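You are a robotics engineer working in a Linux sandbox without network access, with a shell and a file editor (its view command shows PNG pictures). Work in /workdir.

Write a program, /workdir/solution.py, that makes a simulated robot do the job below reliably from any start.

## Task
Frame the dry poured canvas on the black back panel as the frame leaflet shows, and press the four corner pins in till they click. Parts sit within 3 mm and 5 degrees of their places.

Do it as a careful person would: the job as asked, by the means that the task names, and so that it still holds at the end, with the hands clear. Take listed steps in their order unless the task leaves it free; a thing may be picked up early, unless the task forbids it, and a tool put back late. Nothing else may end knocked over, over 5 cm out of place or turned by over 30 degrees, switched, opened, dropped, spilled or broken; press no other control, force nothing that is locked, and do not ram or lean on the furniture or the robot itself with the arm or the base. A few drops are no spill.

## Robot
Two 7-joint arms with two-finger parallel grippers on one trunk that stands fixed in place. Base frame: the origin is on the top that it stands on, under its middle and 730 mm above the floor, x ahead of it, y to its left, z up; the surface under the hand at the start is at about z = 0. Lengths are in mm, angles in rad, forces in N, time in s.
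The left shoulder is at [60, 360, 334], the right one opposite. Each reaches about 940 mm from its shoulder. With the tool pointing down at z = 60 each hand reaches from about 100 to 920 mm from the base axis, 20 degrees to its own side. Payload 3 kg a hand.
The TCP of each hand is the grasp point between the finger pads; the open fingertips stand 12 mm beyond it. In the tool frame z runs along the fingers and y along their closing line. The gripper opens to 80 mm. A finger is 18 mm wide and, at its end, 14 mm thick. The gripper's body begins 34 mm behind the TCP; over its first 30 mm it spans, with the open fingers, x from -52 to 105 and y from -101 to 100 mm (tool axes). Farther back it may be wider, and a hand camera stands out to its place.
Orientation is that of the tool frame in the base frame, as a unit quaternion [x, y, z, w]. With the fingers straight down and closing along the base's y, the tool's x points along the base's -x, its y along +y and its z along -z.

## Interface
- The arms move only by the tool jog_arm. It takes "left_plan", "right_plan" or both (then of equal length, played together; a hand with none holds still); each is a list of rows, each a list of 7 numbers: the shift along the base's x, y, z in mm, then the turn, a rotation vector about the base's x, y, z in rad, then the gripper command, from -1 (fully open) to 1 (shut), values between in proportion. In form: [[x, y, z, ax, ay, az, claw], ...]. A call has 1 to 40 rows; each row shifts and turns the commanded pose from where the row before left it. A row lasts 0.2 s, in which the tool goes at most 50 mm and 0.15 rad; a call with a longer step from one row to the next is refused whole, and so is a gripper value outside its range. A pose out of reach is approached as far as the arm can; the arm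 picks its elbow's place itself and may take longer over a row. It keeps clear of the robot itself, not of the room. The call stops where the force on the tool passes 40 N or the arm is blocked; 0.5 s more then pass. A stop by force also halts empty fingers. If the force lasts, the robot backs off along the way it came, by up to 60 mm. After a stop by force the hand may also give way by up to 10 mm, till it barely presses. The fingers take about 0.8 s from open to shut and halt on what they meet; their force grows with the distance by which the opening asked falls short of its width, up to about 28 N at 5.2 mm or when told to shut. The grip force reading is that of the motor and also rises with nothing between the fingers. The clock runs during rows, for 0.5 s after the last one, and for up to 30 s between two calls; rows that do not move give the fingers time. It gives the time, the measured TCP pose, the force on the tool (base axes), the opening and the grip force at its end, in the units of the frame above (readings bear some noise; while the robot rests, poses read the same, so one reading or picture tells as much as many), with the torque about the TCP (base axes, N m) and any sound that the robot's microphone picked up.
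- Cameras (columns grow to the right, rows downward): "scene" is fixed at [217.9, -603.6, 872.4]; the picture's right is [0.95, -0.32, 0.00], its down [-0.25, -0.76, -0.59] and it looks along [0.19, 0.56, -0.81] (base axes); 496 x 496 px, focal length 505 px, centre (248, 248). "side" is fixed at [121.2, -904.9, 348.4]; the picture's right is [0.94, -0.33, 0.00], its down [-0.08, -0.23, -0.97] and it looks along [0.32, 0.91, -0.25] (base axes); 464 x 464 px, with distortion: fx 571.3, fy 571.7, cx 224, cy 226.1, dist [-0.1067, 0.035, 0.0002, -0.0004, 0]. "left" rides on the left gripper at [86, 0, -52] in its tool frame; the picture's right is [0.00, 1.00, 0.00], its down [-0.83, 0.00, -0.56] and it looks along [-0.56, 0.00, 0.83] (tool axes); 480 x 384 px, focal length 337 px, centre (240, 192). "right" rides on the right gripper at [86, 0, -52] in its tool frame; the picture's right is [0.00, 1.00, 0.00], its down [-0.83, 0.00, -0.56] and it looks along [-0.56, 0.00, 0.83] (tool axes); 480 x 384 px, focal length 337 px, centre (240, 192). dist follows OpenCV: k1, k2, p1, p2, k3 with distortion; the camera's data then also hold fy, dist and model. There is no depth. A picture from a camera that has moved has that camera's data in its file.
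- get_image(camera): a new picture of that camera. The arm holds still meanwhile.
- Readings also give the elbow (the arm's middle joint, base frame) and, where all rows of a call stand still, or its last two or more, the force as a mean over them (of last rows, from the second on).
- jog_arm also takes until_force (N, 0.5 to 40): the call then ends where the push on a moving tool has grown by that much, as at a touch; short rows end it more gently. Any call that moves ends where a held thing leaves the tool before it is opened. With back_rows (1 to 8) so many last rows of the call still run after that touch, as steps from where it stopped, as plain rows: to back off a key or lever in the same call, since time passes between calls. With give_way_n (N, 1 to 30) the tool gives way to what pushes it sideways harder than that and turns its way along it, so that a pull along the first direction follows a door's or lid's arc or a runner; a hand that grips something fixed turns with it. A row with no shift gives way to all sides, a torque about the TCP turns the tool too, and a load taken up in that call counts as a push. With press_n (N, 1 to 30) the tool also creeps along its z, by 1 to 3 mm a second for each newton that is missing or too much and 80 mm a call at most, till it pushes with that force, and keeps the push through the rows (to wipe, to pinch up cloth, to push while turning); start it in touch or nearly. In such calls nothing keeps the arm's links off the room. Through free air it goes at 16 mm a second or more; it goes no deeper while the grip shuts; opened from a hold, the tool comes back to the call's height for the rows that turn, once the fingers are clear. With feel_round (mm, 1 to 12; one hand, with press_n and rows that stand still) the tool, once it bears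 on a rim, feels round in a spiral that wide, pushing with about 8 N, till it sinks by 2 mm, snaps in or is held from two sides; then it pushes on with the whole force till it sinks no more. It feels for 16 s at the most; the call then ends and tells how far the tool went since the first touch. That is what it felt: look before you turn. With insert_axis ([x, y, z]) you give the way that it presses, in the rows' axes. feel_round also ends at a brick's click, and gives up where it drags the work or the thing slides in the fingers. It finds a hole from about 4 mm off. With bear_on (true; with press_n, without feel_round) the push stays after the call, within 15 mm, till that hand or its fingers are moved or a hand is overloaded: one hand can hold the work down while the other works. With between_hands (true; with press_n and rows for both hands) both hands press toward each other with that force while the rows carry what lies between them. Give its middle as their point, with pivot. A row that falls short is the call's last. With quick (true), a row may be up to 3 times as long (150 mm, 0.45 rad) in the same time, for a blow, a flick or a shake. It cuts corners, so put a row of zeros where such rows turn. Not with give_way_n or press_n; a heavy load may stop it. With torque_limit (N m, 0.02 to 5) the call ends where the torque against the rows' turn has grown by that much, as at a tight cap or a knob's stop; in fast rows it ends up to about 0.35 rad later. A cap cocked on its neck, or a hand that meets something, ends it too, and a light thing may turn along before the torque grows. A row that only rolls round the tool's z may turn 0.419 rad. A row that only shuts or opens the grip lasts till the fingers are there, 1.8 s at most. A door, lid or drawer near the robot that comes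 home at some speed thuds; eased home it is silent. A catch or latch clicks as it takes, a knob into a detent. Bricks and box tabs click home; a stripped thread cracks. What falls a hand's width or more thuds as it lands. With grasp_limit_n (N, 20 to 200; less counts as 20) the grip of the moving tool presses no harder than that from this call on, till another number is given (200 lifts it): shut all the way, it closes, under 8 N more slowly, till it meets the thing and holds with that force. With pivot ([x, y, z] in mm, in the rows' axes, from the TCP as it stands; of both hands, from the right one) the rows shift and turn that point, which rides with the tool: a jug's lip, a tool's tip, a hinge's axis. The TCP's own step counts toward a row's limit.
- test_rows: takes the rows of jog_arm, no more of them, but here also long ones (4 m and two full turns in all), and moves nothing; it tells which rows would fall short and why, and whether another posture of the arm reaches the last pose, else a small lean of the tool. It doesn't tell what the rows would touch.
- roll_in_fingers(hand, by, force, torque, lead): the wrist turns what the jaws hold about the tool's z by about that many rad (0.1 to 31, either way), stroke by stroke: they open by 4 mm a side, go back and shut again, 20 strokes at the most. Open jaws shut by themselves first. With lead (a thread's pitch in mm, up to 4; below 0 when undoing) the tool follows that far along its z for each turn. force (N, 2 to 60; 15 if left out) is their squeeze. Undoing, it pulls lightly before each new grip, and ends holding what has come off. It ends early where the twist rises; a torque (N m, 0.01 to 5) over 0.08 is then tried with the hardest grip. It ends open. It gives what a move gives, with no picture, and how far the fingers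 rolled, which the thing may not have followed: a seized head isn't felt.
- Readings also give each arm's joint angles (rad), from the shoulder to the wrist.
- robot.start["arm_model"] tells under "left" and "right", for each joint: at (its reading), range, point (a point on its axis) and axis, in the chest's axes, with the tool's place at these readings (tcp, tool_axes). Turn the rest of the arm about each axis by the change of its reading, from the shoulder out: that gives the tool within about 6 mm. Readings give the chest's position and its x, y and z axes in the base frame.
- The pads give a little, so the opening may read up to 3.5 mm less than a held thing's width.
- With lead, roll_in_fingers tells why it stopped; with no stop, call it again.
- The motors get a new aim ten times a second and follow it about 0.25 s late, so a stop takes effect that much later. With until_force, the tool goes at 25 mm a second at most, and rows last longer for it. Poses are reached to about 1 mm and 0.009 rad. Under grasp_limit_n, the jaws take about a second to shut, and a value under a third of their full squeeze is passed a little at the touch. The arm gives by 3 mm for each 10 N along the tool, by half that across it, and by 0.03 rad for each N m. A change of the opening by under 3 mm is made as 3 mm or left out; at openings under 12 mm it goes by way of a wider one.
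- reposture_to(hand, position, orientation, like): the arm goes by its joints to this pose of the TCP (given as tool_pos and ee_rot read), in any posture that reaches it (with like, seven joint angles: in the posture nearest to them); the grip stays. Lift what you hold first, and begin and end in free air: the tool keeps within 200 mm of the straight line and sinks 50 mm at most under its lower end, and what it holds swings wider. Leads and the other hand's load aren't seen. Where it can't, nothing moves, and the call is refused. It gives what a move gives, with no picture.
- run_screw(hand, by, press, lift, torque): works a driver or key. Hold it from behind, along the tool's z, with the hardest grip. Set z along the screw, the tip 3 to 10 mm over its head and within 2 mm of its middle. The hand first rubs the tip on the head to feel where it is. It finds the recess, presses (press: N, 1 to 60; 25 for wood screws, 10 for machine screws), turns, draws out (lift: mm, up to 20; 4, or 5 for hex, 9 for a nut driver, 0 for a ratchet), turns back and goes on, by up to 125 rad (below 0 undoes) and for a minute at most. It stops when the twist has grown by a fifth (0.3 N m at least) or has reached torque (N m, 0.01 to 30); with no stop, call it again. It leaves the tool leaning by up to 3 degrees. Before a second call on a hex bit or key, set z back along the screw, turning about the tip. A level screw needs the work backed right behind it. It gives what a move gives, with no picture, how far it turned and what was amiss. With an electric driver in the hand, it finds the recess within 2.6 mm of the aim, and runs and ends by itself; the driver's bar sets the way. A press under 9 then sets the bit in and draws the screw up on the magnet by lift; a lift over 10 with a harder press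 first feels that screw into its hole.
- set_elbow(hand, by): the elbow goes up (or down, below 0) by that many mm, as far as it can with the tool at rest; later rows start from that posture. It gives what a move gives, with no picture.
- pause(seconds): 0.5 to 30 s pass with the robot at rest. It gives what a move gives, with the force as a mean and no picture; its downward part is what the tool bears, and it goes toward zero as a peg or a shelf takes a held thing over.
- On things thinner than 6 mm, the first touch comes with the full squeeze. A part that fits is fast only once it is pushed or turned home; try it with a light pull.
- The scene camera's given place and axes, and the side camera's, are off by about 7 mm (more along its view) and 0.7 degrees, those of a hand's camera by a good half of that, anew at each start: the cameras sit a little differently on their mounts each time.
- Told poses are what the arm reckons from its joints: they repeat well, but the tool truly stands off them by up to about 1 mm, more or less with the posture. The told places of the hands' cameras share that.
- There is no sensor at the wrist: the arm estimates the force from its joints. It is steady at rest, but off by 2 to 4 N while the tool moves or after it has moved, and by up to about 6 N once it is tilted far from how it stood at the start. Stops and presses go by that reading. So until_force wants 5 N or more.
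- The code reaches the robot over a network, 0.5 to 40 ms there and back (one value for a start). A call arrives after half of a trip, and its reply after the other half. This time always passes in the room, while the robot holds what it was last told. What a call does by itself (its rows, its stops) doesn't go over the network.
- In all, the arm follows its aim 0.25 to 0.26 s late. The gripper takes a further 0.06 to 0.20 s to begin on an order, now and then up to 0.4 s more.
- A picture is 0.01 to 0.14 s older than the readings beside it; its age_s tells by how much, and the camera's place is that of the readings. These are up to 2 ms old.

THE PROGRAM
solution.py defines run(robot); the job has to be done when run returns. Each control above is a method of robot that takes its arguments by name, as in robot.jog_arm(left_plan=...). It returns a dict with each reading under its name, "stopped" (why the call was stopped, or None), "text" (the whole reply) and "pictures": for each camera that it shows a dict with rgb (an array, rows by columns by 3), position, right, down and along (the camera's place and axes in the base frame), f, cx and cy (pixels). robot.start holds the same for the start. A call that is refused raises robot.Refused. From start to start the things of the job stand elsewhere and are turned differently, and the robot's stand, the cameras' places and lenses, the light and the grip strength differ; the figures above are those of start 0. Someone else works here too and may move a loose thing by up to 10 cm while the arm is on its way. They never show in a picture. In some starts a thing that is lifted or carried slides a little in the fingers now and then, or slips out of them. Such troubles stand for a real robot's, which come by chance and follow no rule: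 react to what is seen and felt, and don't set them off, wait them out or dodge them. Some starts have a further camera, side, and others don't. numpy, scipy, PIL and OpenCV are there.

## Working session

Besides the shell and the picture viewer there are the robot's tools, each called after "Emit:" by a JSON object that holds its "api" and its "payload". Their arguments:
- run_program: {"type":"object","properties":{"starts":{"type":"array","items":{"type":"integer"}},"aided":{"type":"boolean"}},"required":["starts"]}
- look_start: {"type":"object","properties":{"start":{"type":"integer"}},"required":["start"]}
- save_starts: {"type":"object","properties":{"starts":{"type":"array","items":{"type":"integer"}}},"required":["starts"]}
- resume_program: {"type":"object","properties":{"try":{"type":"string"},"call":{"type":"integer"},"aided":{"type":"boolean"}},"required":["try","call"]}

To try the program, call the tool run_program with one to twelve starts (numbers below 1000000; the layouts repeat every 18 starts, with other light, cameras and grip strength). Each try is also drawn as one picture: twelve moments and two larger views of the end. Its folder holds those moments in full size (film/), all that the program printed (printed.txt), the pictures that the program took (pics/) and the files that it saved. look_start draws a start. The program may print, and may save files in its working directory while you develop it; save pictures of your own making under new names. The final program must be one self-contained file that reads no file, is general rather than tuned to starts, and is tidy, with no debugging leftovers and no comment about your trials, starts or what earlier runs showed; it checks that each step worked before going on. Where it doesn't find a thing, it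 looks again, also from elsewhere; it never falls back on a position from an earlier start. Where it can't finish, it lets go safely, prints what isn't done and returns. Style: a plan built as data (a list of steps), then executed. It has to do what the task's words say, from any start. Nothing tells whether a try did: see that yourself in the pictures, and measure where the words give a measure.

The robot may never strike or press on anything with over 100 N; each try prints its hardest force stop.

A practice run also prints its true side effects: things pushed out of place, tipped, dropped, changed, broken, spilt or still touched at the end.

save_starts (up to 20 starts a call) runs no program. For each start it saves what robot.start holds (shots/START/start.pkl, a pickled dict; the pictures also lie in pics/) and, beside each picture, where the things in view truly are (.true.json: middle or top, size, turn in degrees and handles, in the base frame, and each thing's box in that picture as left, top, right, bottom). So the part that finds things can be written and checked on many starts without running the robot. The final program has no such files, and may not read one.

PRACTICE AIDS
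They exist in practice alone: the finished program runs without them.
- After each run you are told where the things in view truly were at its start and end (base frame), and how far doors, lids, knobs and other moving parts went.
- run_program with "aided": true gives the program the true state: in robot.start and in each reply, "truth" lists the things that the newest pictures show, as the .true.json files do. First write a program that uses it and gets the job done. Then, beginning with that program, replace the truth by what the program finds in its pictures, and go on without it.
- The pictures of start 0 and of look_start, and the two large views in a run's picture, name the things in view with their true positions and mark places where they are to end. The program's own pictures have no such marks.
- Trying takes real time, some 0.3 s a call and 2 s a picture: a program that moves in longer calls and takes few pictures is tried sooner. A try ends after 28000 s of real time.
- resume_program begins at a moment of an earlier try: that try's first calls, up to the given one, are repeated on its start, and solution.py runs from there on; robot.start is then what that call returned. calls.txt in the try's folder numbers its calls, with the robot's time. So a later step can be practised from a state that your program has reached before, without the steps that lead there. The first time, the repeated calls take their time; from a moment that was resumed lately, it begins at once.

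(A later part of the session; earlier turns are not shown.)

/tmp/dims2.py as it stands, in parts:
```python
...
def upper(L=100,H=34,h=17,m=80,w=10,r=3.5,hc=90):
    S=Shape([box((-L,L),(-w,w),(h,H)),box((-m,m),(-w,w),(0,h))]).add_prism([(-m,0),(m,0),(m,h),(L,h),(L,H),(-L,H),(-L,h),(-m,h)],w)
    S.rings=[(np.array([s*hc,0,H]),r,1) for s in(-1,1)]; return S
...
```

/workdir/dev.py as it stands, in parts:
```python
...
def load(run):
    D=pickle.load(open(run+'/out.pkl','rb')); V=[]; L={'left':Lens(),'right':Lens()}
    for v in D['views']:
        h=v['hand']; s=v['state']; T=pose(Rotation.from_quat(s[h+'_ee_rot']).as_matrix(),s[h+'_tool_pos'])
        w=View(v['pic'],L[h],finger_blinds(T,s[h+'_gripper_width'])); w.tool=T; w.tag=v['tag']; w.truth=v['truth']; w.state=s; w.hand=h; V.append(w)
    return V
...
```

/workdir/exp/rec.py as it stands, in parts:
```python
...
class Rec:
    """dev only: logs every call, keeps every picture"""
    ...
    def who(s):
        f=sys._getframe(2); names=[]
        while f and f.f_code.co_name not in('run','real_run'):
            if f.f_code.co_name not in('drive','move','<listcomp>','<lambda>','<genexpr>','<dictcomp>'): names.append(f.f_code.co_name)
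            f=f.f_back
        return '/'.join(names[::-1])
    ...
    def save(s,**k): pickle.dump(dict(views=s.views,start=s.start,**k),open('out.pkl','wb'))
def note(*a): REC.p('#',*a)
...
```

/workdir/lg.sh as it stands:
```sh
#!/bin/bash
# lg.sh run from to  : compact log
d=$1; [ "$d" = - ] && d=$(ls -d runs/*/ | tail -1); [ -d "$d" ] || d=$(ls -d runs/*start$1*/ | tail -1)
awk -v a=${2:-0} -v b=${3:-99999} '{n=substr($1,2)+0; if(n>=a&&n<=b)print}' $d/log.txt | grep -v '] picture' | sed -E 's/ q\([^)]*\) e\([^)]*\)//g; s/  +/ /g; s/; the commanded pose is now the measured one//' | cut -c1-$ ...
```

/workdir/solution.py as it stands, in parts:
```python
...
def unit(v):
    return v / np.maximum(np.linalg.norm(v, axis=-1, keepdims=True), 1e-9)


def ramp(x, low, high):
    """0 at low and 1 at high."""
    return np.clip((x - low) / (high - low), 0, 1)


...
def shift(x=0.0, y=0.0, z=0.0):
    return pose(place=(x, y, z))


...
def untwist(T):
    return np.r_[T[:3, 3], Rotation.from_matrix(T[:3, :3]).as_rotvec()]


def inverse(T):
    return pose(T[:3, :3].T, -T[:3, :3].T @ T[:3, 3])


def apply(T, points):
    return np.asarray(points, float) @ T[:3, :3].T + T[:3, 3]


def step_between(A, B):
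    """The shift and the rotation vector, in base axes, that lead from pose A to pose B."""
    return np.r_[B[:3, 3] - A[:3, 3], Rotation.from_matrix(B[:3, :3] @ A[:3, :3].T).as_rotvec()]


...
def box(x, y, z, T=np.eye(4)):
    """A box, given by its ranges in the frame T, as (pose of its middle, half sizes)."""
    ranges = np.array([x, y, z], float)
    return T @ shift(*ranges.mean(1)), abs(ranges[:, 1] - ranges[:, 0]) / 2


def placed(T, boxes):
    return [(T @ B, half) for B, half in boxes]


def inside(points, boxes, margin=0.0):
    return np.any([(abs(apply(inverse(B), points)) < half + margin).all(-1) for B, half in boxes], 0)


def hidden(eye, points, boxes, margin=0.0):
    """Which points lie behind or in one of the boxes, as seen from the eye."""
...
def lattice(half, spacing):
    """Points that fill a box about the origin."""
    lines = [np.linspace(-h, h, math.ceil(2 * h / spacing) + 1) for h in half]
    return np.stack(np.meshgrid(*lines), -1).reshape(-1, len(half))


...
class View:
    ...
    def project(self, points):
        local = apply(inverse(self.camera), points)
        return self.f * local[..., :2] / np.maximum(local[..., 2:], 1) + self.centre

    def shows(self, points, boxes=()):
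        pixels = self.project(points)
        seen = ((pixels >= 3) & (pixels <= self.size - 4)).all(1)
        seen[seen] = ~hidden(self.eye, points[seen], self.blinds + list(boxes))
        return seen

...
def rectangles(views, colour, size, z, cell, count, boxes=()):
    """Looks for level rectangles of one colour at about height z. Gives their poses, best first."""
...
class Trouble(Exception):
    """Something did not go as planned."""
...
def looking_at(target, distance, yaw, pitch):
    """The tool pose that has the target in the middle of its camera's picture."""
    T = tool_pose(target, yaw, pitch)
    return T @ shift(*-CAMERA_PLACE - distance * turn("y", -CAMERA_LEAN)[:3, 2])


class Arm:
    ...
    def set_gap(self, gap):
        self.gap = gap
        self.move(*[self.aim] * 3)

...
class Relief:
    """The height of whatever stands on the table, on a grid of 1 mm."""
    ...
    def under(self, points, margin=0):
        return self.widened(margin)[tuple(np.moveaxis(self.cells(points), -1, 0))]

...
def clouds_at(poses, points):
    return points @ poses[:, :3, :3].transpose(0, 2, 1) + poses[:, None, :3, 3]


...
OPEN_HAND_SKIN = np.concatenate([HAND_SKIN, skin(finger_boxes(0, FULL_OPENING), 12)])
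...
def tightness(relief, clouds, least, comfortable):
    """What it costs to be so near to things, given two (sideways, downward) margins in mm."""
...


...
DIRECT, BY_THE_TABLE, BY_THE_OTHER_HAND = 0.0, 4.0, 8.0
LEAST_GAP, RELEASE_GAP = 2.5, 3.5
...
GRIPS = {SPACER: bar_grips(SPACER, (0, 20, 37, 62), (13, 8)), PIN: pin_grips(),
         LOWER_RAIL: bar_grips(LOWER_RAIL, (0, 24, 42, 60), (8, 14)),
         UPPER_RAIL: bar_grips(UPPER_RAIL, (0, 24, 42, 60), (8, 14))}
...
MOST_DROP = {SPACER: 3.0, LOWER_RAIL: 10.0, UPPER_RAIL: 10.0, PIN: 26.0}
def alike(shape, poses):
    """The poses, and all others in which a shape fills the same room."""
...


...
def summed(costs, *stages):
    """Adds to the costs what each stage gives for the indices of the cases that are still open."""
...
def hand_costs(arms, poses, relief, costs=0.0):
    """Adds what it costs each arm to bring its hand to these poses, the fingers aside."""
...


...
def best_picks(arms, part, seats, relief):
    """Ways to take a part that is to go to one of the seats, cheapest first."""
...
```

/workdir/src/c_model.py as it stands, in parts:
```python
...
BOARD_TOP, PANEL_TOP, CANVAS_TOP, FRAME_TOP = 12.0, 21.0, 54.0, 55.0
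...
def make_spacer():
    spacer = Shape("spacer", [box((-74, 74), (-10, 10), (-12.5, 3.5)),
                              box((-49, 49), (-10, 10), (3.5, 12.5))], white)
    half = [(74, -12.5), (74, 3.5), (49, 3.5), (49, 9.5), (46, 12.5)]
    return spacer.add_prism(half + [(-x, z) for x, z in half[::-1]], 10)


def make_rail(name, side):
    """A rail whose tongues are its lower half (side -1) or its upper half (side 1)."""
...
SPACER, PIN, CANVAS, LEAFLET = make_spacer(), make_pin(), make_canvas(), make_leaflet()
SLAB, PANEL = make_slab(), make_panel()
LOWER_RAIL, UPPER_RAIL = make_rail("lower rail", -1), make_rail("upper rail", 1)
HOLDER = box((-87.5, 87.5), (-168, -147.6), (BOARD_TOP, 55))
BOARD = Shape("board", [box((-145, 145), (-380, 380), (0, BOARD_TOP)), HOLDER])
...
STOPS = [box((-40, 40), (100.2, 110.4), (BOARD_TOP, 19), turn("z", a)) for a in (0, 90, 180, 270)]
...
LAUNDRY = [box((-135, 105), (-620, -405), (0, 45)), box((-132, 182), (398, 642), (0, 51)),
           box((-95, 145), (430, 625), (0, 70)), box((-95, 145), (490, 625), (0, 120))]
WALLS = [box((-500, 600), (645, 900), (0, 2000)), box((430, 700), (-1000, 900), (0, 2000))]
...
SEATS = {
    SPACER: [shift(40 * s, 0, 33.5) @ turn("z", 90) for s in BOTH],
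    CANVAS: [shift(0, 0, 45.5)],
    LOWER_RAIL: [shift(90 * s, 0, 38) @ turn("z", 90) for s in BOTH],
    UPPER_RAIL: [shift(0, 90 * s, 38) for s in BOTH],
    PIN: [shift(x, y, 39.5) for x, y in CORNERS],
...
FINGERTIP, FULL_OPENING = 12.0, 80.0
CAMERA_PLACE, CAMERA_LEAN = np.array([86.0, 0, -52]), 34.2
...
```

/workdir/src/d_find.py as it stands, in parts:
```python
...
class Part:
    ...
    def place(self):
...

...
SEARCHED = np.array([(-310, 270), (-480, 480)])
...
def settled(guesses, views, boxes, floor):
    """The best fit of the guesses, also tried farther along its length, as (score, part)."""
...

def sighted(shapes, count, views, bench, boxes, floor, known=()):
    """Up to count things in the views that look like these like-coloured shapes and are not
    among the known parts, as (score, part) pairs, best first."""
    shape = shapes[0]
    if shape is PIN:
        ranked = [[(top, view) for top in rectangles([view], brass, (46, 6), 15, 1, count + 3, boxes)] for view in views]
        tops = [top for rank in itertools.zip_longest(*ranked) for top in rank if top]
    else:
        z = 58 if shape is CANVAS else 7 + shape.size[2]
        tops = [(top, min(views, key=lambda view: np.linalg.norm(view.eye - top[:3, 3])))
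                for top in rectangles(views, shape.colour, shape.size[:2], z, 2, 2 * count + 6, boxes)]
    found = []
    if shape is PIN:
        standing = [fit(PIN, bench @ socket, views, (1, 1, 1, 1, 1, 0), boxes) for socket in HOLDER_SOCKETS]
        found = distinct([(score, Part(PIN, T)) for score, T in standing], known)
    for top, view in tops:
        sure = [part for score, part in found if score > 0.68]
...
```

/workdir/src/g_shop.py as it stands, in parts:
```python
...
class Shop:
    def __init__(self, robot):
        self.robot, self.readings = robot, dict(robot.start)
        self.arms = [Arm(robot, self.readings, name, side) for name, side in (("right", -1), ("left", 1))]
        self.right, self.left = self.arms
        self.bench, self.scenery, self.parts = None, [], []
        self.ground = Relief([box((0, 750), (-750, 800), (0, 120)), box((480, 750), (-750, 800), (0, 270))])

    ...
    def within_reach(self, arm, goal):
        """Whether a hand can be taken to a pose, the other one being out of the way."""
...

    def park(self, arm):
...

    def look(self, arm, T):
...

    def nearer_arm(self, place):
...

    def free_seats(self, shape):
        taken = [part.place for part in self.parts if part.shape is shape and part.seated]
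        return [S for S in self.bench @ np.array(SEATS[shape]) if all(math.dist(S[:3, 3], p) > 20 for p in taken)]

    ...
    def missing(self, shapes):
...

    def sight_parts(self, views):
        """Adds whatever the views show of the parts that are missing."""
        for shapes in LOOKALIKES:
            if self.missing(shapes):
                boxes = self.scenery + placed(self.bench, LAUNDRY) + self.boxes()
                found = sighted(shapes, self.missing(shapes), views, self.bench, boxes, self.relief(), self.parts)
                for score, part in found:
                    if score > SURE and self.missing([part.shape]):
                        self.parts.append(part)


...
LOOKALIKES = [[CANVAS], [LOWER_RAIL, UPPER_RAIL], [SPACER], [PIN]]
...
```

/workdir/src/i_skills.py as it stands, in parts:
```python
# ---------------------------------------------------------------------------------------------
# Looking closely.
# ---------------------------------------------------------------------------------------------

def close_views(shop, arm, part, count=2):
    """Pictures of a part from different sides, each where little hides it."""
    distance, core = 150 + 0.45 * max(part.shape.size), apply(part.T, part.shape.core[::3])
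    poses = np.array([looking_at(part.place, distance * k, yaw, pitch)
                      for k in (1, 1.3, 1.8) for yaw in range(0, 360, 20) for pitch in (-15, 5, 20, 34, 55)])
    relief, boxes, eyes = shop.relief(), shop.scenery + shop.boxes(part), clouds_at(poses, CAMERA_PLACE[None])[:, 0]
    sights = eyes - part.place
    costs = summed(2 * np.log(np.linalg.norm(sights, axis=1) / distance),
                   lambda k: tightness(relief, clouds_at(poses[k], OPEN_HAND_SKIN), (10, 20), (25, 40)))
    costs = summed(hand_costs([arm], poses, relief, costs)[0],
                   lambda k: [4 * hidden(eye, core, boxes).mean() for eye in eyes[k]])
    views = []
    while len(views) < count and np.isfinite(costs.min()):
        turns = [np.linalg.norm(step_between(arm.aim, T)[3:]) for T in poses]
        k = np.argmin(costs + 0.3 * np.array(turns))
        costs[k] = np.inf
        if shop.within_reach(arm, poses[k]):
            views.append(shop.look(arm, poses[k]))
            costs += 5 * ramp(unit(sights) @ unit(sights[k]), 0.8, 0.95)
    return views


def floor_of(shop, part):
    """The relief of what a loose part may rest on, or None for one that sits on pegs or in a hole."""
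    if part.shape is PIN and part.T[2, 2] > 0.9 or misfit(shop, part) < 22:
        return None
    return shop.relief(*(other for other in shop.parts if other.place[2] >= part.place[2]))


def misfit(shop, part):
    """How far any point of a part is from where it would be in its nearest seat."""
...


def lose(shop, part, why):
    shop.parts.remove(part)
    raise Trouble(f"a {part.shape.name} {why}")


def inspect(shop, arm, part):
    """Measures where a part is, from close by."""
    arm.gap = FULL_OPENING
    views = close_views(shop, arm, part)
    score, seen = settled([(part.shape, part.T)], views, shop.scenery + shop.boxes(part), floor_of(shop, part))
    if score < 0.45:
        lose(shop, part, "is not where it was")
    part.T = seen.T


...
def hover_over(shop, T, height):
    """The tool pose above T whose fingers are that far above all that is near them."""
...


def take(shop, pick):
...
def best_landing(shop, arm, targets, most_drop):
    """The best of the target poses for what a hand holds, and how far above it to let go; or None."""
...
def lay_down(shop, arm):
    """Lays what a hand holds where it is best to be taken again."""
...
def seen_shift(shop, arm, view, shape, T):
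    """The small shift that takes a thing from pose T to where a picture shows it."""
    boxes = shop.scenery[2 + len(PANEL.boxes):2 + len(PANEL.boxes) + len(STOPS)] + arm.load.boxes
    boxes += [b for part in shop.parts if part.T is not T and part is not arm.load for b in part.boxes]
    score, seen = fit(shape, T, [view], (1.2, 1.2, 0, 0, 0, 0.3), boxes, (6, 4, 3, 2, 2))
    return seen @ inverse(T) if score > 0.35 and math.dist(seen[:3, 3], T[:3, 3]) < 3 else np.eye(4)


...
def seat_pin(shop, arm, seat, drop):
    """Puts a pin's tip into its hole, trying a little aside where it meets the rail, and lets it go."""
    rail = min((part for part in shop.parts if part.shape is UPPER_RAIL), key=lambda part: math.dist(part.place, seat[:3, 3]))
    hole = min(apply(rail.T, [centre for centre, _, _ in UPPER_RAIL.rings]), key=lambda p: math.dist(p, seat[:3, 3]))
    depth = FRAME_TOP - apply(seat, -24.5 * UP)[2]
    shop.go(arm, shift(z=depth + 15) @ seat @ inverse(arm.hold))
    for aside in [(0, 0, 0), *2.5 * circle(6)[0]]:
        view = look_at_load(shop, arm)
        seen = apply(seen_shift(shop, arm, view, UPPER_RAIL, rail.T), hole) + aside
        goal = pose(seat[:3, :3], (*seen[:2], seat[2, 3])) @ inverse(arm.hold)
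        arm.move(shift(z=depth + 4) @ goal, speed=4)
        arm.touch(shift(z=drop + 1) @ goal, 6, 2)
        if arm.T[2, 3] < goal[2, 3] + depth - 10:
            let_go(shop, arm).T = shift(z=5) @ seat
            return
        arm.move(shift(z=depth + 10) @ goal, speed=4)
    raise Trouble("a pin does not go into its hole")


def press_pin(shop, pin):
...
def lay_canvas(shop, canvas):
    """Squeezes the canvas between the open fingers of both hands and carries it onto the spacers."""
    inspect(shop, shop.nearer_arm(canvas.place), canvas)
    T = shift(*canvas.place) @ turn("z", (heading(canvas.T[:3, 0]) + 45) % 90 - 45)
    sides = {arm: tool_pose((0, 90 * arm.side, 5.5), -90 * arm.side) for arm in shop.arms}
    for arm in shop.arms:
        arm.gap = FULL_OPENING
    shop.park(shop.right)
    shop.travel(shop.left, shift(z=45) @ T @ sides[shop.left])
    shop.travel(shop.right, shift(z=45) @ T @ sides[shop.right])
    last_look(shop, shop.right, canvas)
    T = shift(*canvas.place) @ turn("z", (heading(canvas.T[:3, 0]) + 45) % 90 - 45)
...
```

View /workdir/v/a.png

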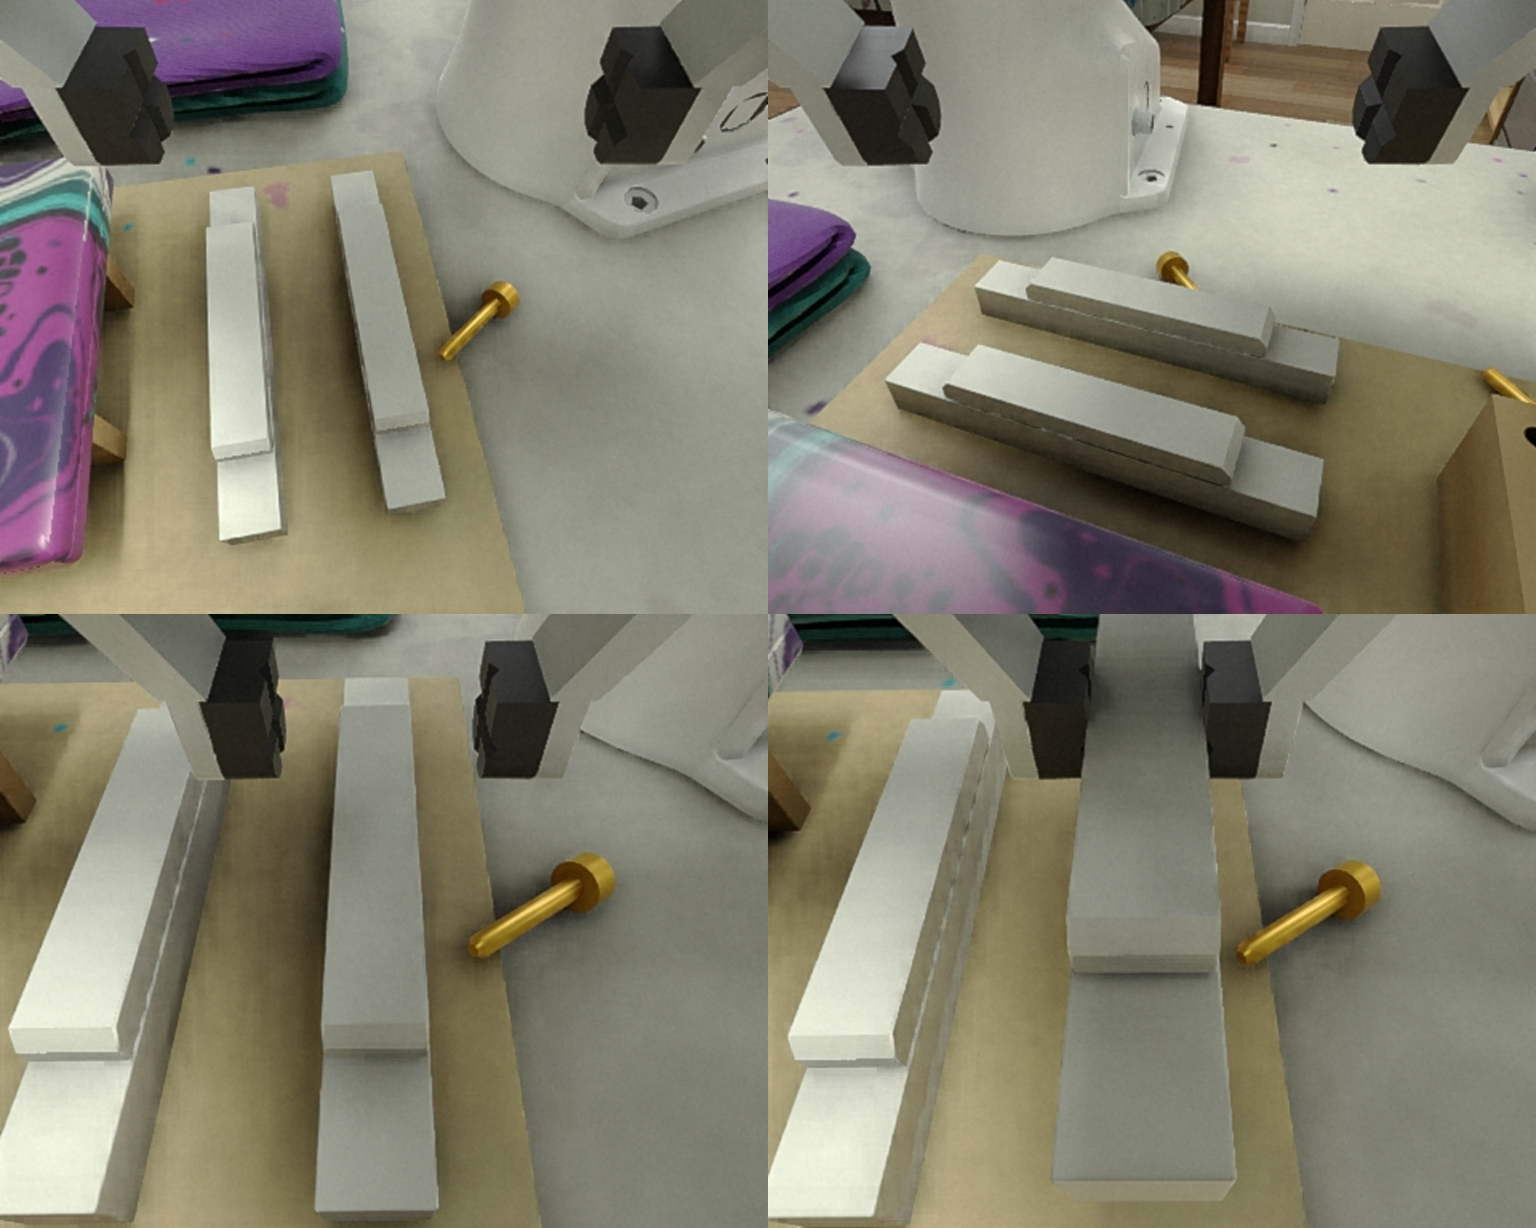

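```bash
cd /workdir; python3 - <<'E'
import re
def sub(f,a,b,n=1):
    s=open(f).read(); assert a in s,(f,a); open(f,'w').write(s.replace(a,b,n))
sub('src/c_model.py',"for x, z in half[::-1]], 10)\n\n\ndef make_rail","for x, z in half[::-1]], 9.8)\n\n\ndef make_rail")
# sighted at several levels
sub('src/d_find.py','def sighted(shapes, count, views, bench, boxes, floor, known=()):\n    """Up to count things in the views that look like these like-coloured shapes and are not\n    among the known parts, as (score, part) pairs, best first."""',
 'def sighted(shapes, count, views, bench, boxes, floor, known, level):\n    """Up to count things in the views that look like these like-coloured shapes, lie about so far\n    above the board and are not among the known parts, as (score, part) pairs, best first."""')
sub('src/d_find.py','rectangles([view], brass, (46, 6), 15, 1,','rectangles([view], brass, (46, 6), 15 + level, 1,')
sub('src/d_find.py','z = 58 if shape is CANVAS else 7 + shape.size[2]','z = 58 if shape is CANVAS else 7 + shape.size[2] + level')
sub('src/g_shop.py','''    def sight_parts(self, views):
        """Adds whatever the views show of the parts that are missing."""
        for shapes in LOOKALIKES:
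            if self.missing(shapes):
                boxes = self.scenery + placed(self.bench, LAUNDRY) + self.boxes()
                found = sighted(shapes, self.missing(shapes), views, self.bench, boxes, self.relief(), self.parts)
''','''    def sight_parts(self, views, levels=(0,)):
        """Adds whatever the views show of the parts that are missing."""
        for shapes, level in itertools.product(LOOKALIKES, levels):
            if self.missing(shapes):
                boxes = self.scenery + placed(self.bench, LAUNDRY) + self.boxes()
                found = sighted(shapes, self.missing(shapes), views, self.bench, boxes, self.relief(), self.parts, level)
''')
sub('src/g_shop.py',"self.bench, self.scenery, self.parts = None, [], []","self.bench, self.scenery, self.parts, self.lost = None, [], [], []")
sub('src/g_shop.py','''    def free_seats(self''','''    def arm_at_work(self):
        return max(self.arms, key=lambda arm: math.dist(arm.aim[:3, 3], arm.rest[:3, 3]))

    def forget(self, part):
        self.parts.remove(part)
        self.lost.append(part)

    def free_seats(self''')
s=open('src/i_skills.py').read()
a=s.index('def close_views'); b=s.index('def floor_of')
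s=s[:a]+'''def close_views(shop, arm, points, distance, boxes):
    """Two pictures of these points from different sides, each where the boxes hide few of them."""
    middle, relief = points.mean(0), shop.relief()
    poses = np.array([looking_at(middle, distance * k, yaw, pitch)
                      for k in (1, 1.3, 1.8) for yaw in range(0, 360, 20) for pitch in (-15, 5, 20, 34, 55)])
    eyes = clouds_at(poses, CAMERA_PLACE[None])[:, 0]
    sights = eyes - middle
    costs = summed(2 * np.log(np.linalg.norm(sights, axis=1) / distance),
                   lambda k: tightness(relief, clouds_at(poses[k], OPEN_HAND_SKIN), (10, 20), (25, 40)))
    costs = summed(hand_costs([arm], poses, relief, costs)[0],
                   lambda k: [4 * hidden(eye, points, boxes).mean() for eye in eyes[k]])
    arm.gap, views = FULL_OPENING, []
    while len(views) < 2 and np.isfinite(costs.min()):
        turns = [np.linalg.norm(step_between(arm.aim, T)[3:]) for T in poses]
        k = np.argmin(costs + 0.3 * np.array(turns))
        costs[k] = np.inf
        if shop.within_reach(arm, poses[k]):
            views.append(shop.look(arm, poses[k]))
            costs += 5 * ramp(unit(sights) @ unit(sights[k]), 0.8, 0.95)
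    return views


def search(shop, shape):
    """Looks for the missing parts of a shape, each time where one is likeliest to lie unseen."""
    relief, boxes = shop.relief(), shop.scenery + shop.boxes()
    spots = apply(shop.bench, lattice((*np.ptp(SEARCHED, axis=1) / 2, 0), 15)[::1] + (*SEARCHED.mean(1), 0))
    spots[:, 2] = relief.under(spots) + 6
    spots = spots[spots[:, 2] < 80]
    odds = 0.02 + 0.1 * inside(spots, placed(shop.bench, BOARD.boxes), 40)
    for part in [part for part in shop.lost if part.shape is shape][-2:]:
        odds += np.exp(-(np.linalg.norm(spots - part.place, axis=1) / 130) ** 2)
    near = np.linalg.norm(spots[::7, None] - spots, axis=2) < 90
    for _ in range(MOST_LOOKS):
        patch = near[np.argmax(near @ odds)]
        points = spots[patch][np.argsort(-odds[patch])[:60]]
        views = close_views(shop, shop.nearer_arm(points[0]), points, 270, boxes)
        if views:
            shop.sight_parts(views, (0, 12, 45))
        if not shop.missing([shape]):
            return
        odds[patch] *= 0.5
        for view in views:
            odds[view.shows(spots, boxes) & (np.linalg.norm(view.project(spots) - view.centre, axis=1) < 170)] *= 0.35


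'''+s[b:]
s=s.replace("    shop.parts.remove(part)\n    raise","    shop.forget(part)\n    raise")
s=s.replace('''    arm.gap = FULL_OPENING
    views = close_views(shop, arm, part)
    score, seen = settled([(part.shape, part.T)], views, shop.scenery + shop.boxes(part), floor_of(shop, part))
''','''    boxes = shop.scenery + shop.boxes(part)
    views = close_views(shop, arm, apply(part.T, part.shape.core[::3]), 150 + 0.45 * max(part.shape.size), boxes)
    score, seen = settled([(part.shape, part.T)], views, boxes, floor_of(shop, part))
''')
s=s.replace("# Looking closely.\n# ---------------------------------------------------------------------------------------------\n","# Looking closely.\n# ---------------------------------------------------------------------------------------------\n\nMOST_LOOKS = 16\n\n",1)
s=s.replace('''    inspect(shop, shop.nearer_arm(canvas.place), canvas)
    T = shift''','''    T = shift''')
s=s.replace("boxes = shop.scenery[2 + len(PANEL.boxes):2 + len(PANEL.boxes) + len(STOPS)] + arm.load.boxes","boxes = placed(shop.bench, STOPS + [HOLDER]) + arm.load.boxes")
open('src/i_skills.py','w').write(s)
E
cat > src/k_job.py <<'E'


# ---------------------------------------------------------------------------------------------
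# The job.
# ---------------------------------------------------------------------------------------------

SEATED = 2.6
SPARE_TRIES = 8


def picks_of(shop, part, to_seat):
    return best_picks(shop.arms, part, shop.free_seats(part.shape) if to_seat else [], shop.relief(part))


def move(shop, part, to_seat):
    """Takes a part to a free seat if that is wanted and can be done, or else to a better place."""
    reached = (pick for pick in picks_of(shop, part, to_seat)[:12] if shop.within_reach(pick.arm, part.T @ pick.grip))
    pick = next(reached, None)
    if pick is None:
        raise Trouble(f"there is no way to take a {part.shape.name}")
    take(shop, pick)
    landing = None
    if to_seat and pick.detour < BY_THE_TABLE:
        landing = best_landing(shop, pick.arm, alike(part.shape, shop.free_seats(part.shape)), MOST_DROP[part.shape])
    if landing:
        (seat_pin if part.shape is PIN else seat_bar)(shop, pick.arm, *landing)
    else:
        lay_down(shop, pick.arm)


def on_panel(shop, part):
    return inside(apply(part.T, part.shape.skin), [box((-100, 100), (-100, 100), (PANEL_TOP, 200), shop.bench)]).any()


def in_hole(shop, pin):
    return pin.T[2, 2] > 0.97 and any(math.dist(S[:2, 3], pin.place[:2]) < 4 for S in shop.free_seats(PIN))


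def next_part(shop, shape):
    """The part to deal with next, and the arm for it. What lies on the panel comes first."""
    loose = [part for part in shop.parts if not part.seated]
    for part in loose:
        if part.shape is shape and (misfit(shop, part) < 12 or shape is PIN and in_hole(shop, part)):
            return part, shop.arm_at_work()
    parts = [part for part in loose if on_panel(shop, part)] or [part for part in loose if part.shape is shape]
    if not parts:
        raise Trouble(f"a {shape.name} is nowhere to be seen")
    picks = [pick for part in parts if part.shape in GRIPS for pick in picks_of(shop, part, part.shape is shape)[:1]]
    if picks:
        pick = min(picks, key=lambda pick: pick.cost)
        return pick.part, pick.arm
    return parts[0], shop.nearer_arm(parts[0].place)


def advance(shop, shape):
    """Looks at one part, and does what brings the parts of this shape nearer to their seats."""
    if shop.missing([shape]):
        search(shop, shape)
    part, arm = next_part(shop, shape)
    inspect(shop, arm, part)
    if part.shape is PIN is shape and in_hole(shop, part):
        press_pin(shop, part)
    elif part.shape is shape and misfit(shop, part) < SEATED:
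        part.seated = True
    elif part.shape is CANVAS:
        lay_canvas(shop, part)
    else:
        move(shop, part, part.shape is shape)


def recover(shop):
    """Brings the hands, empty, up out of whatever went wrong."""
    for arm in shop.arms:
        arm.aim = arm.T
        if arm.load and arm.opening < 1.5:
            arm.load.T = arm.T @ arm.hold
            shop.forget(arm.load)
            arm.load = None
        if arm.load:
            arm.move(shift(z=20) @ arm.aim, speed=6)
            lay_down(shop, arm)
        elif arm.T[2, 3] < 120:
            arm.set_gap(min(max(arm.gap, arm.opening + 2 * RELEASE_GAP), FULL_OPENING))
            arm.move(hover_over(shop, arm.aim, 20), speed=8)


def persist(shop, action, done, tries):
    """Repeats an action till something is done, and recovers from each trouble on the way."""
    troubled = False
    for _ in range(tries):
        try:
            if troubled:
                recover(shop)
            troubled = False
            if done():
                return
            action()
        except Trouble as trouble:
            print(f"Trying again: {trouble}.")
            troubled = True
    if troubled or not done():
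        raise Trouble("it was tried too often")


def assemble(shop, shape):
    persist(shop, lambda: advance(shop, shape), lambda: not shop.free_seats(shape), 4 * len(SEATS[shape]) + SPARE_TRIES)


def clear_hands(shop):
    for arm in shop.arms:
        shop.park(arm)


Step = collections.namedtuple("Step", "words action arguments")

PLAN = [
    Step("find the back panel and the parts", survey, ()),
    Step("set the two spacers on their pegs", assemble, (SPACER,)),
    Step("lay the canvas on the spacers", assemble, (CANVAS,)),
    Step("set the two lower rails on their pegs", assemble, (LOWER_RAIL,)),
    Step("set the two upper rails across them", assemble, (UPPER_RAIL,)),
    Step("press the four corner pins in", assemble, (PIN,)),
    Step("take the hands clear", clear_hands, ()),
]


def run(robot):
    shop = Shop(robot)
    for number, step in enumerate(PLAN):
        try:
            step.action(shop, *step.arguments)
        except Trouble as trouble:
            print(f"Giving up: {trouble}. Not done: {'; '.join(step.words for step in PLAN[number:])}.")
            return
    print("The canvas is framed.")
E
cat > exp/t2.py <<'E'
import functools
def truth_of(part_shape,place):
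    N={'spacer':'canvas spacer','lower rail':'lower frame rail','upper rail':'upper frame rail','pin':'corner pin','canvas':'dry poured canvas'}
    tr=[t for t in (REC.views[-1]['truth'] or []) if t['name']==N.get(part_shape.name)]
    if not tr: return ''
    t=min(tr,key=lambda t:math.dist(t['centre'],place)); return 'true-est %s tilt %s'%(np.array(t['centre'])-place,t.get('tilt'))
def deg(T): return untwist(T)*[1,1,1,57.3,57.3,57.3]
def wrap(name,after=None,before=None):
    f=globals()[name]
    def g(*a,**k):
        if before: before(*a,**k)
        r=f(*a,**k)
        if after: after(r,sys._getframe(1).f_code.co_name,*a,**k)
        return r
    globals()[name]=g
def _fit(r,who,shape,T,*a,**k):
    if who in('last_look','look_at_load','seen_shift','lay_canvas'): note(who,shape.name,'%.2f'%r[0],deg(inverse(T)@r[1]),truth_of(shape,r[1][:3,3]))
wrap('fit',_fit)
def _settled(r,who,g,*a):
    if who=='inspect': note('inspect',g[0][0].name,'%.2f'%r[0],deg(inverse(g[0][1])@r[1].T),truth_of(g[0][0],r[1].place),'at',apply(inverse(SHOP.bench),r[1].place),'misfit %.1f'%misfit(SHOP,r[1]))
wrap('settled',_settled)
def _sighted(r,who,*a):
    for s,p in r: note('sighted',p.shape.name,'%.2f'%s,apply(inverse(SHOP.bench),p.place),'up %.2f'%p.T[2,2],'level',a[-1])
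wrap('sighted',_sighted)
def desc(p):
    G=p.square; skew=math.degrees(np.linalg.norm(step_between(G,p.grip)[3:]))
    if p.part.shape is PIN: d='l%d%s'%(round(math.degrees(math.asin(-G[2,2]))),'' if G[2,0]<1e-6 else 'f')+('E' if abs(G[2,1])>.5 else 's' if apply(G,(0,0,8))[2]<12 else '')
    else: d='o%d/p%d'%(apply(G,(0,0,12))[0],round(math.degrees(math.asin(G[0,2]))))
    return '%s %s %s%.1f(%s k%d d%.1f)'%(p.part.shape.name,apply(inverse(SHOP.bench),p.part.place),p.arm.name[0].upper(),p.cost,d,round(skew),p.detour)
wrap('take',before=lambda shop,pick:note('PICK',desc(pick)))
wrap('best_landing',lambda r,who,*a:note('LAND',r and r[1]))
STATES={}
def keep(shop,*a):
    STATES[REC.n]=dict(bench=shop.bench,scenery=shop.scenery,parts=[(p.shape.name,p.T,p.seated) for p in shop.parts],lost=[(p.shape.name,p.T) for p in shop.lost],lens=[(a.lens.error,a.lens.board_tints) for a in shop.arms],gaps=[a.gap for a in shop.arms],model=shop.readings['arm_model'],step=STEP)
    pickle.dump(STATES,open('states.pkl','wb')); note('STATE',*[x.name for x in a],'cpu %.0f real %.0f'%(time.process_time(),time.time()-REC.t0))
wrap('advance',before=keep)
_print=print
def print(*a,**k):
    if 'file' in k: return _print(*a,**k)
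    note('SAYS',*a)
    if not a[0].startswith('Trying'): _print(*a)
_Shop=Shop
RESUME=globals().get('RESUME')
def Shop(robot):
    global SHOP
    if RESUME:
        s=RESUME; robot.start=dict(robot.start,arm_model=s['model']); robot.start.setdefault('chest position',[0,0,333.9])
    SHOP=shop=_Shop(robot)
    if RESUME:
        S={x.name:x for x in SEATS}; shop.bench=s['bench']; shop.scenery=s['scenery']; shop.ground=Relief(shop.scenery+placed(shop.bench,LAUNDRY+WALLS))
        for k,T,seated in s['parts']: shop.parts.append(Part(S[k],T)); shop.parts[-1].seated=seated
        shop.lost=[Part(S[k],T) for k,T in s['lost']]
        for a,l,g in zip(shop.arms,s['lens'],s['gaps']): a.lens.error,a.lens.board_tints=l; a.gap=g
    return shop
def _step(k,st):
    def act(shop,*a):
        global STEP; STEP=k
        if RESUME and k<RESUME['step'] or k>globals().get('LAST',99): return
        st.action(shop,*a)
    return st._replace(action=act)
PLAN=[_step(k,st) for k,st in enumerate(PLAN)]
real_run=run
def run(robot):
    R=Rec(robot)
    try: real_run(R)
    except Exception: _print(traceback.format_exc())
    note('END cpu %.0f real %.0f'%(time.process_time(),time.time()-REC.t0)); R.save()
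E
sed -i "s/'<dictcomp>'): names/'<dictcomp>','g','act','persist','assemble','advance','go','travel','look'): names/" exp/rec.py
cat > mk.sh <<'E'
#!/bin/bash
# mk.sh [exp file] [run dir, call]  -> solution.py ; with run dir and call, embeds the state kept there
cat src/[a-y]_*.py exp/rec.py > solution.py
if [ -n "$2" ]; then python3 - "$2" "$3" >> solution.py <<'P'
import pickle,sys,glob,base64,zlib,os
d=sys.argv[1]; d=d if os.path.isdir(d) else sorted(glob.glob(f'runs/{d}_*'))[-1]
s=pickle.load(open(d+'/states.pkl','rb'))[int(sys.argv[2])]
print('import base64,zlib\nRESUME=pickle.loads(zlib.decompress(base64.b64decode(%r)))'%base64.b64encode(zlib.compress(pickle.dumps(s))))
P
fi
[ -n "$LAST" ] && echo "LAST=$LAST" >> solution.py
cat "${1:-exp/t2.py}" >> solution.py
E
./mk.sh; python3 -c "
import time; t=time.time(); exec(open('solution.py').read()); print('ok',time.time()-t,file=sys.stdout)"
```

```text
ok 4.079463481903076
```

Emit:
{"api": "run_program", "payload": {"starts": [213], "aided": true}}

```text
start 213: the program ran to its end; ended at 368 s after 334 calls; force stops 0; side effects: none; picture: runs/021_start213/film.png
truly, at the start (base frame, mm): canvas spacer middle [293.0, -332.0, 25.0], turned -90.0 degrees; canvas spacer middle [238.0, -332.0, 25.0], turned -90.0 degrees; dry poured canvas middle [413.0, -332.0, 51.0], turned -90.0 degrees; lower frame rail middle [373.0, 122.0, 29.0], turned -1.0 degrees; upper frame rail middle [353.0, 171.0, 29.0], turned 0.0 degrees; lower frame rail middle [353.0, 229.0, 29.0], turned 0.0 degrees; upper frame rail middle [353.0, 287.0, 29.0], turned 0.0 degrees; corner pin middle [273.0, -438.0, 12.0], turned -88.0 degrees; corner pin middle [223.0, -172.0, 17.0], turned 148.0 degrees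; corner pin middle [170.0, -319.0, 5.0], turned -17.0 degrees; corner pin middle [489.0, -87.0, 17.0], turned -26.0 degrees; frame leaflet middle [611.0, -137.0, 133.0], turned -90.0 degrees; back panel middle [353.0, -52.0, 21.0], turned -90.0 degrees; framing board middle [353.0, -52.0, 28.0], turned -90.0 degrees; folded purple paint shirt middle [339.0, -557.0, 31.0], turned -89.0 degrees; folded teal paint shirt middle [338.0, -565.0, 10.0], turned -91.0 degrees
truly, at the end (base frame, mm): canvas spacer middle [313.0, -51.0, 34.0], turned -90.0 degrees; canvas spacer middle [238.0, -332.0, 25.0], turned -90.0 degrees; dry poured canvas middle [413.0, -332.0, 51.0], turned -90.0 degrees; lower frame rail middle [373.0, 122.0, 29.0], turned -1.0 degrees; upper frame rail middle [353.0, 171.0, 29.0], turned 0.0 degrees; lower frame rail middle [353.0, 229.0, 29.0], turned 0.0 degrees; upper frame rail middle [353.0, 287.0, 29.0], turned 0.0 degrees; corner pin middle [273.0, -437.0, 12.0], turned -83.0 degrees; corner pin middle [223.0, -172.0, 17.0], turned 148.0 degrees; corner pin middle [170.0, -319.0, 5.0], turned -17.0 degrees; corner pin middle [489.0, -87.0, 17.0], turned -26.0 degrees; folded purple paint shirt middle [339.0, -557.0, 31.0], turned -89.0 degrees; folded teal paint shirt middle [338.0, -565.0, 10.0], turned -91.0 degrees; framing board middle [353.0, -52.0, 28.0], turned -90.0 degrees; back panel middle [352.0, -51.0, 21.0], turned -90.0 degrees; frame leaflet middle [611.0, -137.0, 133.0], turned -90.0 degrees
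Giving up: it was tried too often. Not done: set the two spacers on their pegs; lay the canvas on the spacers; set the two lower rails on their pegs; set the two upper rails across them; press the four corner pins in; take the hands clear.
```

```bash
cd /workdir; W=170 ./lg.sh - 41 125 | grep -v ' test '
```

```text
[41] jog inspect/close_views t=126 L20 p(290.2 -307.0 156.0) F(-0.4 -0.1 -1.0) w80.0 
[44] jog inspect/close_views t=132 L18 p(346.2 -287.7 140.8) F(0.9 -0.8 -0.3) w80.0 
[45] # inspect spacer 0.89 [-0.8 0.6 0.2 0.5 -0. -0.1] true-est [-0. 1.1 0.7] tilt 0 at [ -60. -280.2 24.3] misfit 281.2
[46] # PICK spacer [ -60. -280.2 24.3] L1.0(o0/p0 k0 d0.1)
[47] jog take t=138 L16 p(293.4 -332.8 68.8) F(0.0 -0.3 -0.1) w32.4 
[48] # last_look spacer 0.61 [ 0.4 0.1 0. 0. -0. -0.1] true-est [0.1 0.7 0.7] tilt 0
[49] jog take t=139 L2 p(293.0 -331.5 52.9) F(0.5 -0.6 0.6) w32.4 
[50] jog take/touch {'until_force': 8} t=141 L6 p(293.2 -331.9 35.8) F(0.9 -1.3 -0.5) w32.4 
[51] jog take/set_gap t=142 L3 p(293.2 -331.7 35.6) F(0.1 -1.0 -0.2) w19.5 
[52] jog take t=144 L4 p(293.2 -331.5 48.2) F(-0.3 -1.7 -2.1) w19.5 
[53] jog take t=145 L4 p(292.9 -331.3 72.7) F(0.8 -0.5 -1.4) w19.5 
[54] # look_at_load spacer 0.68 [-0.3 -0. -0.7 -0.5 -0.5 -0. ] true-est [0.1 0.5 1.5] tilt 0
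[55] # LAND 0.0
[56] jog seat_bar t=151 L23 p(312.7 -50.5 65.7) F(1.2 -0.5 -1.0) w19.5 
[57] # look_at_load spacer 0.67 [-0.1 -0.1 -0.7 0.2 -0.7 -0.1] true-est [0.3 0.8 1.1] tilt 0
[57] # seen_shift back panel 0.59 [-0.1 -0.7 -0. 0. -0. -0.4] 
[58] jog seat_bar t=152 L2 p(312.6 -50.7 58.7) F(-0.6 0.0 -0.4) w19.5 
[59] jog seat_bar/touch {'until_force': 10} t=155 L11 p(313.0 -50.6 44.6) F(-0.8 1.1 4.0) w19.5 
[60] jog seat_bar/let_go/set_gap t=157 L3 p(313.0 -50.5 44.6) F(0.0 0.5 -1.1) w27.4 
[61] jog seat_bar/let_go t=158 L5 p(312.6 -50.9 75.2) F(0.0 -0.8 -2.1) w27.4 
[61] # STATE spacer cpu 68 real 130
[63] jog inspect/close_views t=162 L8 p(324.8 15.0 148.7) F(1.3 -1.1 -1.5) w80.0 
[64] rep inspect/close_views/straighten t=164 L0 p(324.5 13.9 149.5) F(1.1 -1.7 -0.9) w80.0 
[67] jog inspect/close_views t=169 L18 p(293.9 -36.4 166.6) F(0.2 -0.5 -0.7) w80.0 
[68] rep inspect/close_views/straighten t=171 L0 p(294.0 -36.2 166.1) F(0.0 -0.9 -0.5) w80.0 
[69] # inspect spacer 0.82 [ 1.2 -0. -0.1 0.4 0.2 0.3] true-est [-0. 1. 0.6] tilt 0 at [-40. 0.8 33.4] misfit 0.9
[69] # STATE spacer cpu 71 real 139
[71] jog inspect/close_views t=176 L11 p(226.6 -265.7 140.5) F(1.2 -1.2 -1.0) w80.0 
[74] jog inspect/close_views t=181 L18 p(289.9 -287.7 140.2) F(-0.6 -0.4 0.1) w80.0 
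[75] # inspect spacer 0.87 [-0.6 0.8 0.5 0.4 0.5 -0. ] true-est [0.1 0.8 0.7] tilt 0 at [-115.2 -280. 24.3] misfit 290.1
[87] # SAYS Trying again: there is no way to take a spacer.
[87] # STATE spacer cpu 79 real 155
[89] jog inspect/close_views t=190 L6 p(289.6 -288.5 141.0) F(-0.6 0.0 -0.5) w80.0 
[92] jog inspect/close_views t=195 L18 p(261.9 -340.6 157.3) F(1.4 0.7 0.4) w80.0 
[93] reposture_to inspect/close_views/straighten REFUSED it found no way there; nothing moved
[94] # inspect spacer 0.90 [-0.1 0.1 0.1 0. 0. 0. ] true-est [0.3 0.9 0.5] tilt 0 at [-115.3 -280.1 24.5] misfit 290.3
[106] # SAYS Trying again: there is no way to take a spacer.
[106] # STATE spacer cpu 87 real 172
[108] jog inspect/close_views t=204 L6 p(260.6 -341.1 157.1) F(1.0 -0.7 -0.6) w80.0 
[109] reposture_to inspect/close_views/straighten REFUSED it found no way there; nothing moved
[112] jog inspect/close_views t=209 L18 p(288.6 -288.5 140.6) F(-0.3 -1.0 -0.7) w80.0 
[113] # inspect spacer 0.90 [ 0. -0. -0.1 -0. 0. -0. ] true-est [0.2 0.9 0.6] tilt 0 at [-115.3 -280. 24.4] misfit 290.2
[125] # SAYS Trying again: there is no way to take a spacer.
[125] # STATE spacer cpu 94 real 191
```

```bash
cd /workdir; grep -E '^\[(6[1-9]|7[0-9]|8[0-9]|9[0-3])\]' runs/021_start213/log.txt | cut -c1-420
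```

```text
[61] jog seat_bar/let_go  t=158 L5 p(312.6 -50.9 75.2) F(0.0 -0.8 -2.1) w27.4 q(0.7 0.3 0.3 2.5 -0.2 0.4 -0.4) e(178 227 608) 
[61] # STATE spacer cpu 68 real 130
[62] test inspect/close_views/within_reach/reaches every row is in reach
[63] jog inspect/close_views  t=162 L8 p(324.8 15.0 148.7) F(1.3 -1.1 -1.5) w80.0 q(0.3 -0.0 0.6 2.7 0.6 0.3 -1.4) e(104 295 651) 
[64] rep inspect/close_views/straighten  t=164 L0 p(324.5 13.9 149.5) F(1.1 -1.7 -0.9) w80.0 q(0.3 -0.0 0.6 2.7 0.6 0.3 -1.4) e(104 295 651) 
[65] picture 22 inspect/close_views left
[66] test inspect/close_views/within_reach/reaches every row is in reach
[67] jog inspect/close_views  t=169 L18 p(293.9 -36.4 166.6) F(0.2 -0.5 -0.7) w80.0 q(0.4 0.1 0.6 2.5 -0.0 0.7 0.3) e(123 281 645) 
[68] rep inspect/close_views/straighten  t=171 L0 p(294.0 -36.2 166.1) F(0.0 -0.9 -0.5) w80.0 q(0.8 0.1 0.2 2.5 0.0 0.7 0.3) e(115 276 645) 
[69] picture 23 inspect/close_views left
[69] # inspect spacer 0.82 [ 1.2 -0.  -0.1  0.4  0.2  0.3] true-est [-0.   1.   0.6] tilt 0 at [-40.    0.8  33.4] misfit 0.9
[69] # STATE spacer cpu 71 real 139
[70] test inspect/close_views/within_reach/reaches every row is in reach
[71] jog inspect/close_views  t=176 L11 p(226.6 -265.7 140.5) F(1.2 -1.2 -1.0) w80.0 q(1.0 0.5 0.3 2.0 -0.3 0.4 0.1) e(157 163 576) 
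[72] picture 24 inspect/close_views left
[73] test inspect/close_views/within_reach/reaches every row is in reach
[74] jog inspect/close_views  t=181 L18 p(289.9 -287.7 140.2) F(-0.6 -0.4 0.1) w80.0 q(0.6 0.8 0.7 1.7 -0.3 0.7 -1.1) e(247 169 521) 
[75] picture 25 inspect/close_views left
[75] # inspect spacer 0.87 [-0.6  0.8  0.5  0.4  0.5 -0. ] true-est [0.1 0.8 0.7] tilt 0 at [-115.2 -280.    24.3] misfit 290.1
[76] test within_reach/reaches left hand would fall short: row 8, 9, 10 (row 8: the arm would meet the robot's body; short by 6.0 mm and 0.105 rad; no clear posture reaches the last pose from here; it does with the tool turned by [0.0, 0.262, 0.0] rad about the base axes)
[77] test within_reach/reaches left hand would fall short: row 8 (row 8: the arm would meet the robot's body; short by 4.0 mm and 0.07 rad; no clear posture reaches the last pose from here; it does with the tool turned by [0.0, 0.262, -0.052] rad about the base axes)
[78] test within_reach/reaches left hand would fall short: row 8, 9, 10 (row 8: the arm would meet the robot's body; short by 11.0 mm and 0.175 rad; no clear posture reaches the last pose from here; it does with the tool turned by [0.0, 0.524, 0.0] rad about the base axes)
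[79] test within_reach/reaches left hand would fall short: row 13, 14, 15, 16, 17 (row 13: the arm would meet the robot's body; short by 5.0 mm and 0.192 rad; no clear posture reaches the last pose from here; it does with the tool turned by [-0.192, 0.192, 0.0] rad about the base axes)
[80] test within_reach/reaches left hand would fall short: row 7, 8 (row 7: the arm would meet the robot's body; short by 5.0 mm and 0.052 rad; no clear posture reaches the last pose from here; it does with the tool turned by [0.0, 0.524, -0.087] rad about the base axes)
[81] test within_reach/reaches left hand would fall short: row 8 (row 8: the arm would meet the robot's body; short by 10.0 mm and 0.14 rad; no clear posture reaches the last pose from here; it does with the tool turned by [0.0, 0.524, -0.087] rad about the base axes)
[82] test within_reach/reaches left hand would fall short: row 12, 13, 14, 15, 16, 17 (row 12: the arm would meet the robot's body; short by 2.0 mm and 0.052 rad; no clear posture reaches the last pose from here; it does with the tool turned by [-0.367, 0.367, 0.0] rad about the base axes)
[83] test within_reach/reaches left hand would fall short: row 12, 13, 14, 15, 16, 17 (row 12: the arm would meet the robot's body; short by 3.0 mm and 0.122 rad; no clear posture reaches the last pose from here; it does with the tool turned by [-0.175, 0.175, -0.087] rad about the base axes)
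[84] test within_reach/reaches left hand would fall short: row 13, 14, 15, 16, 17 (row 13: the arm would meet the robot's body; short by 5.0 mm and 0.227 rad; no clear posture reaches the last pose from here; it does with the tool turned by [-0.367, 0.367, 0.07] rad about the base axes)
[85] test within_reach/reaches left hand would fall short: row 7, 8, 9, 10 (row 7: the arm would meet the robot's body; short by 6.0 mm and 0.087 rad; no clear posture reaches the last pose from here; it does with the tool turned by [0.0, 0.524, 0.0] rad about the base axes)
[86] test within_reach/reaches left hand would fall short: row 12, 13, 14, 15, 16, 17 (row 12: the arm would meet the robot's body; short by 2.0 mm and 0.052 rad; no clear posture reaches the last pose from here; it does with the tool turned by [-0.367, 0.367, 0.0] rad about the base axes)
[87] test within_reach/reaches left hand would fall short: row 8 (row 8: the arm would meet the robot's body; short by 8.0 mm and 0.14 rad; no clear posture reaches the last pose from here; it does with the tool turned by [0.017, 0.524, -0.087] rad about the base axes)
[87] # SAYS Trying again: there is no way to take a spacer.
[87] # STATE spacer cpu 79 real 155
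[88] test inspect/close_views/within_reach/reaches every row is in reach
[89] jog inspect/close_views  t=190 L6 p(289.6 -288.5 141.0) F(-0.6 0.0 -0.5) w80.0 q(0.6 0.8 0.7 1.7 -0.3 0.7 -1.1) e(247 168 521) 
[90] picture 26 inspect/close_views left
[91] test inspect/close_views/within_reach/reaches every row is in reach
[92] jog inspect/close_views  t=195 L18 p(261.9 -340.6 157.3) F(1.4 0.7 0.4) w80.0 q(0.8 0.9 0.7 1.4 -0.7 1.0 -1.8) e(216 121 493) 
[93] reposture_to inspect/close_views/straighten REFUSED it found no way there; nothing moved
```

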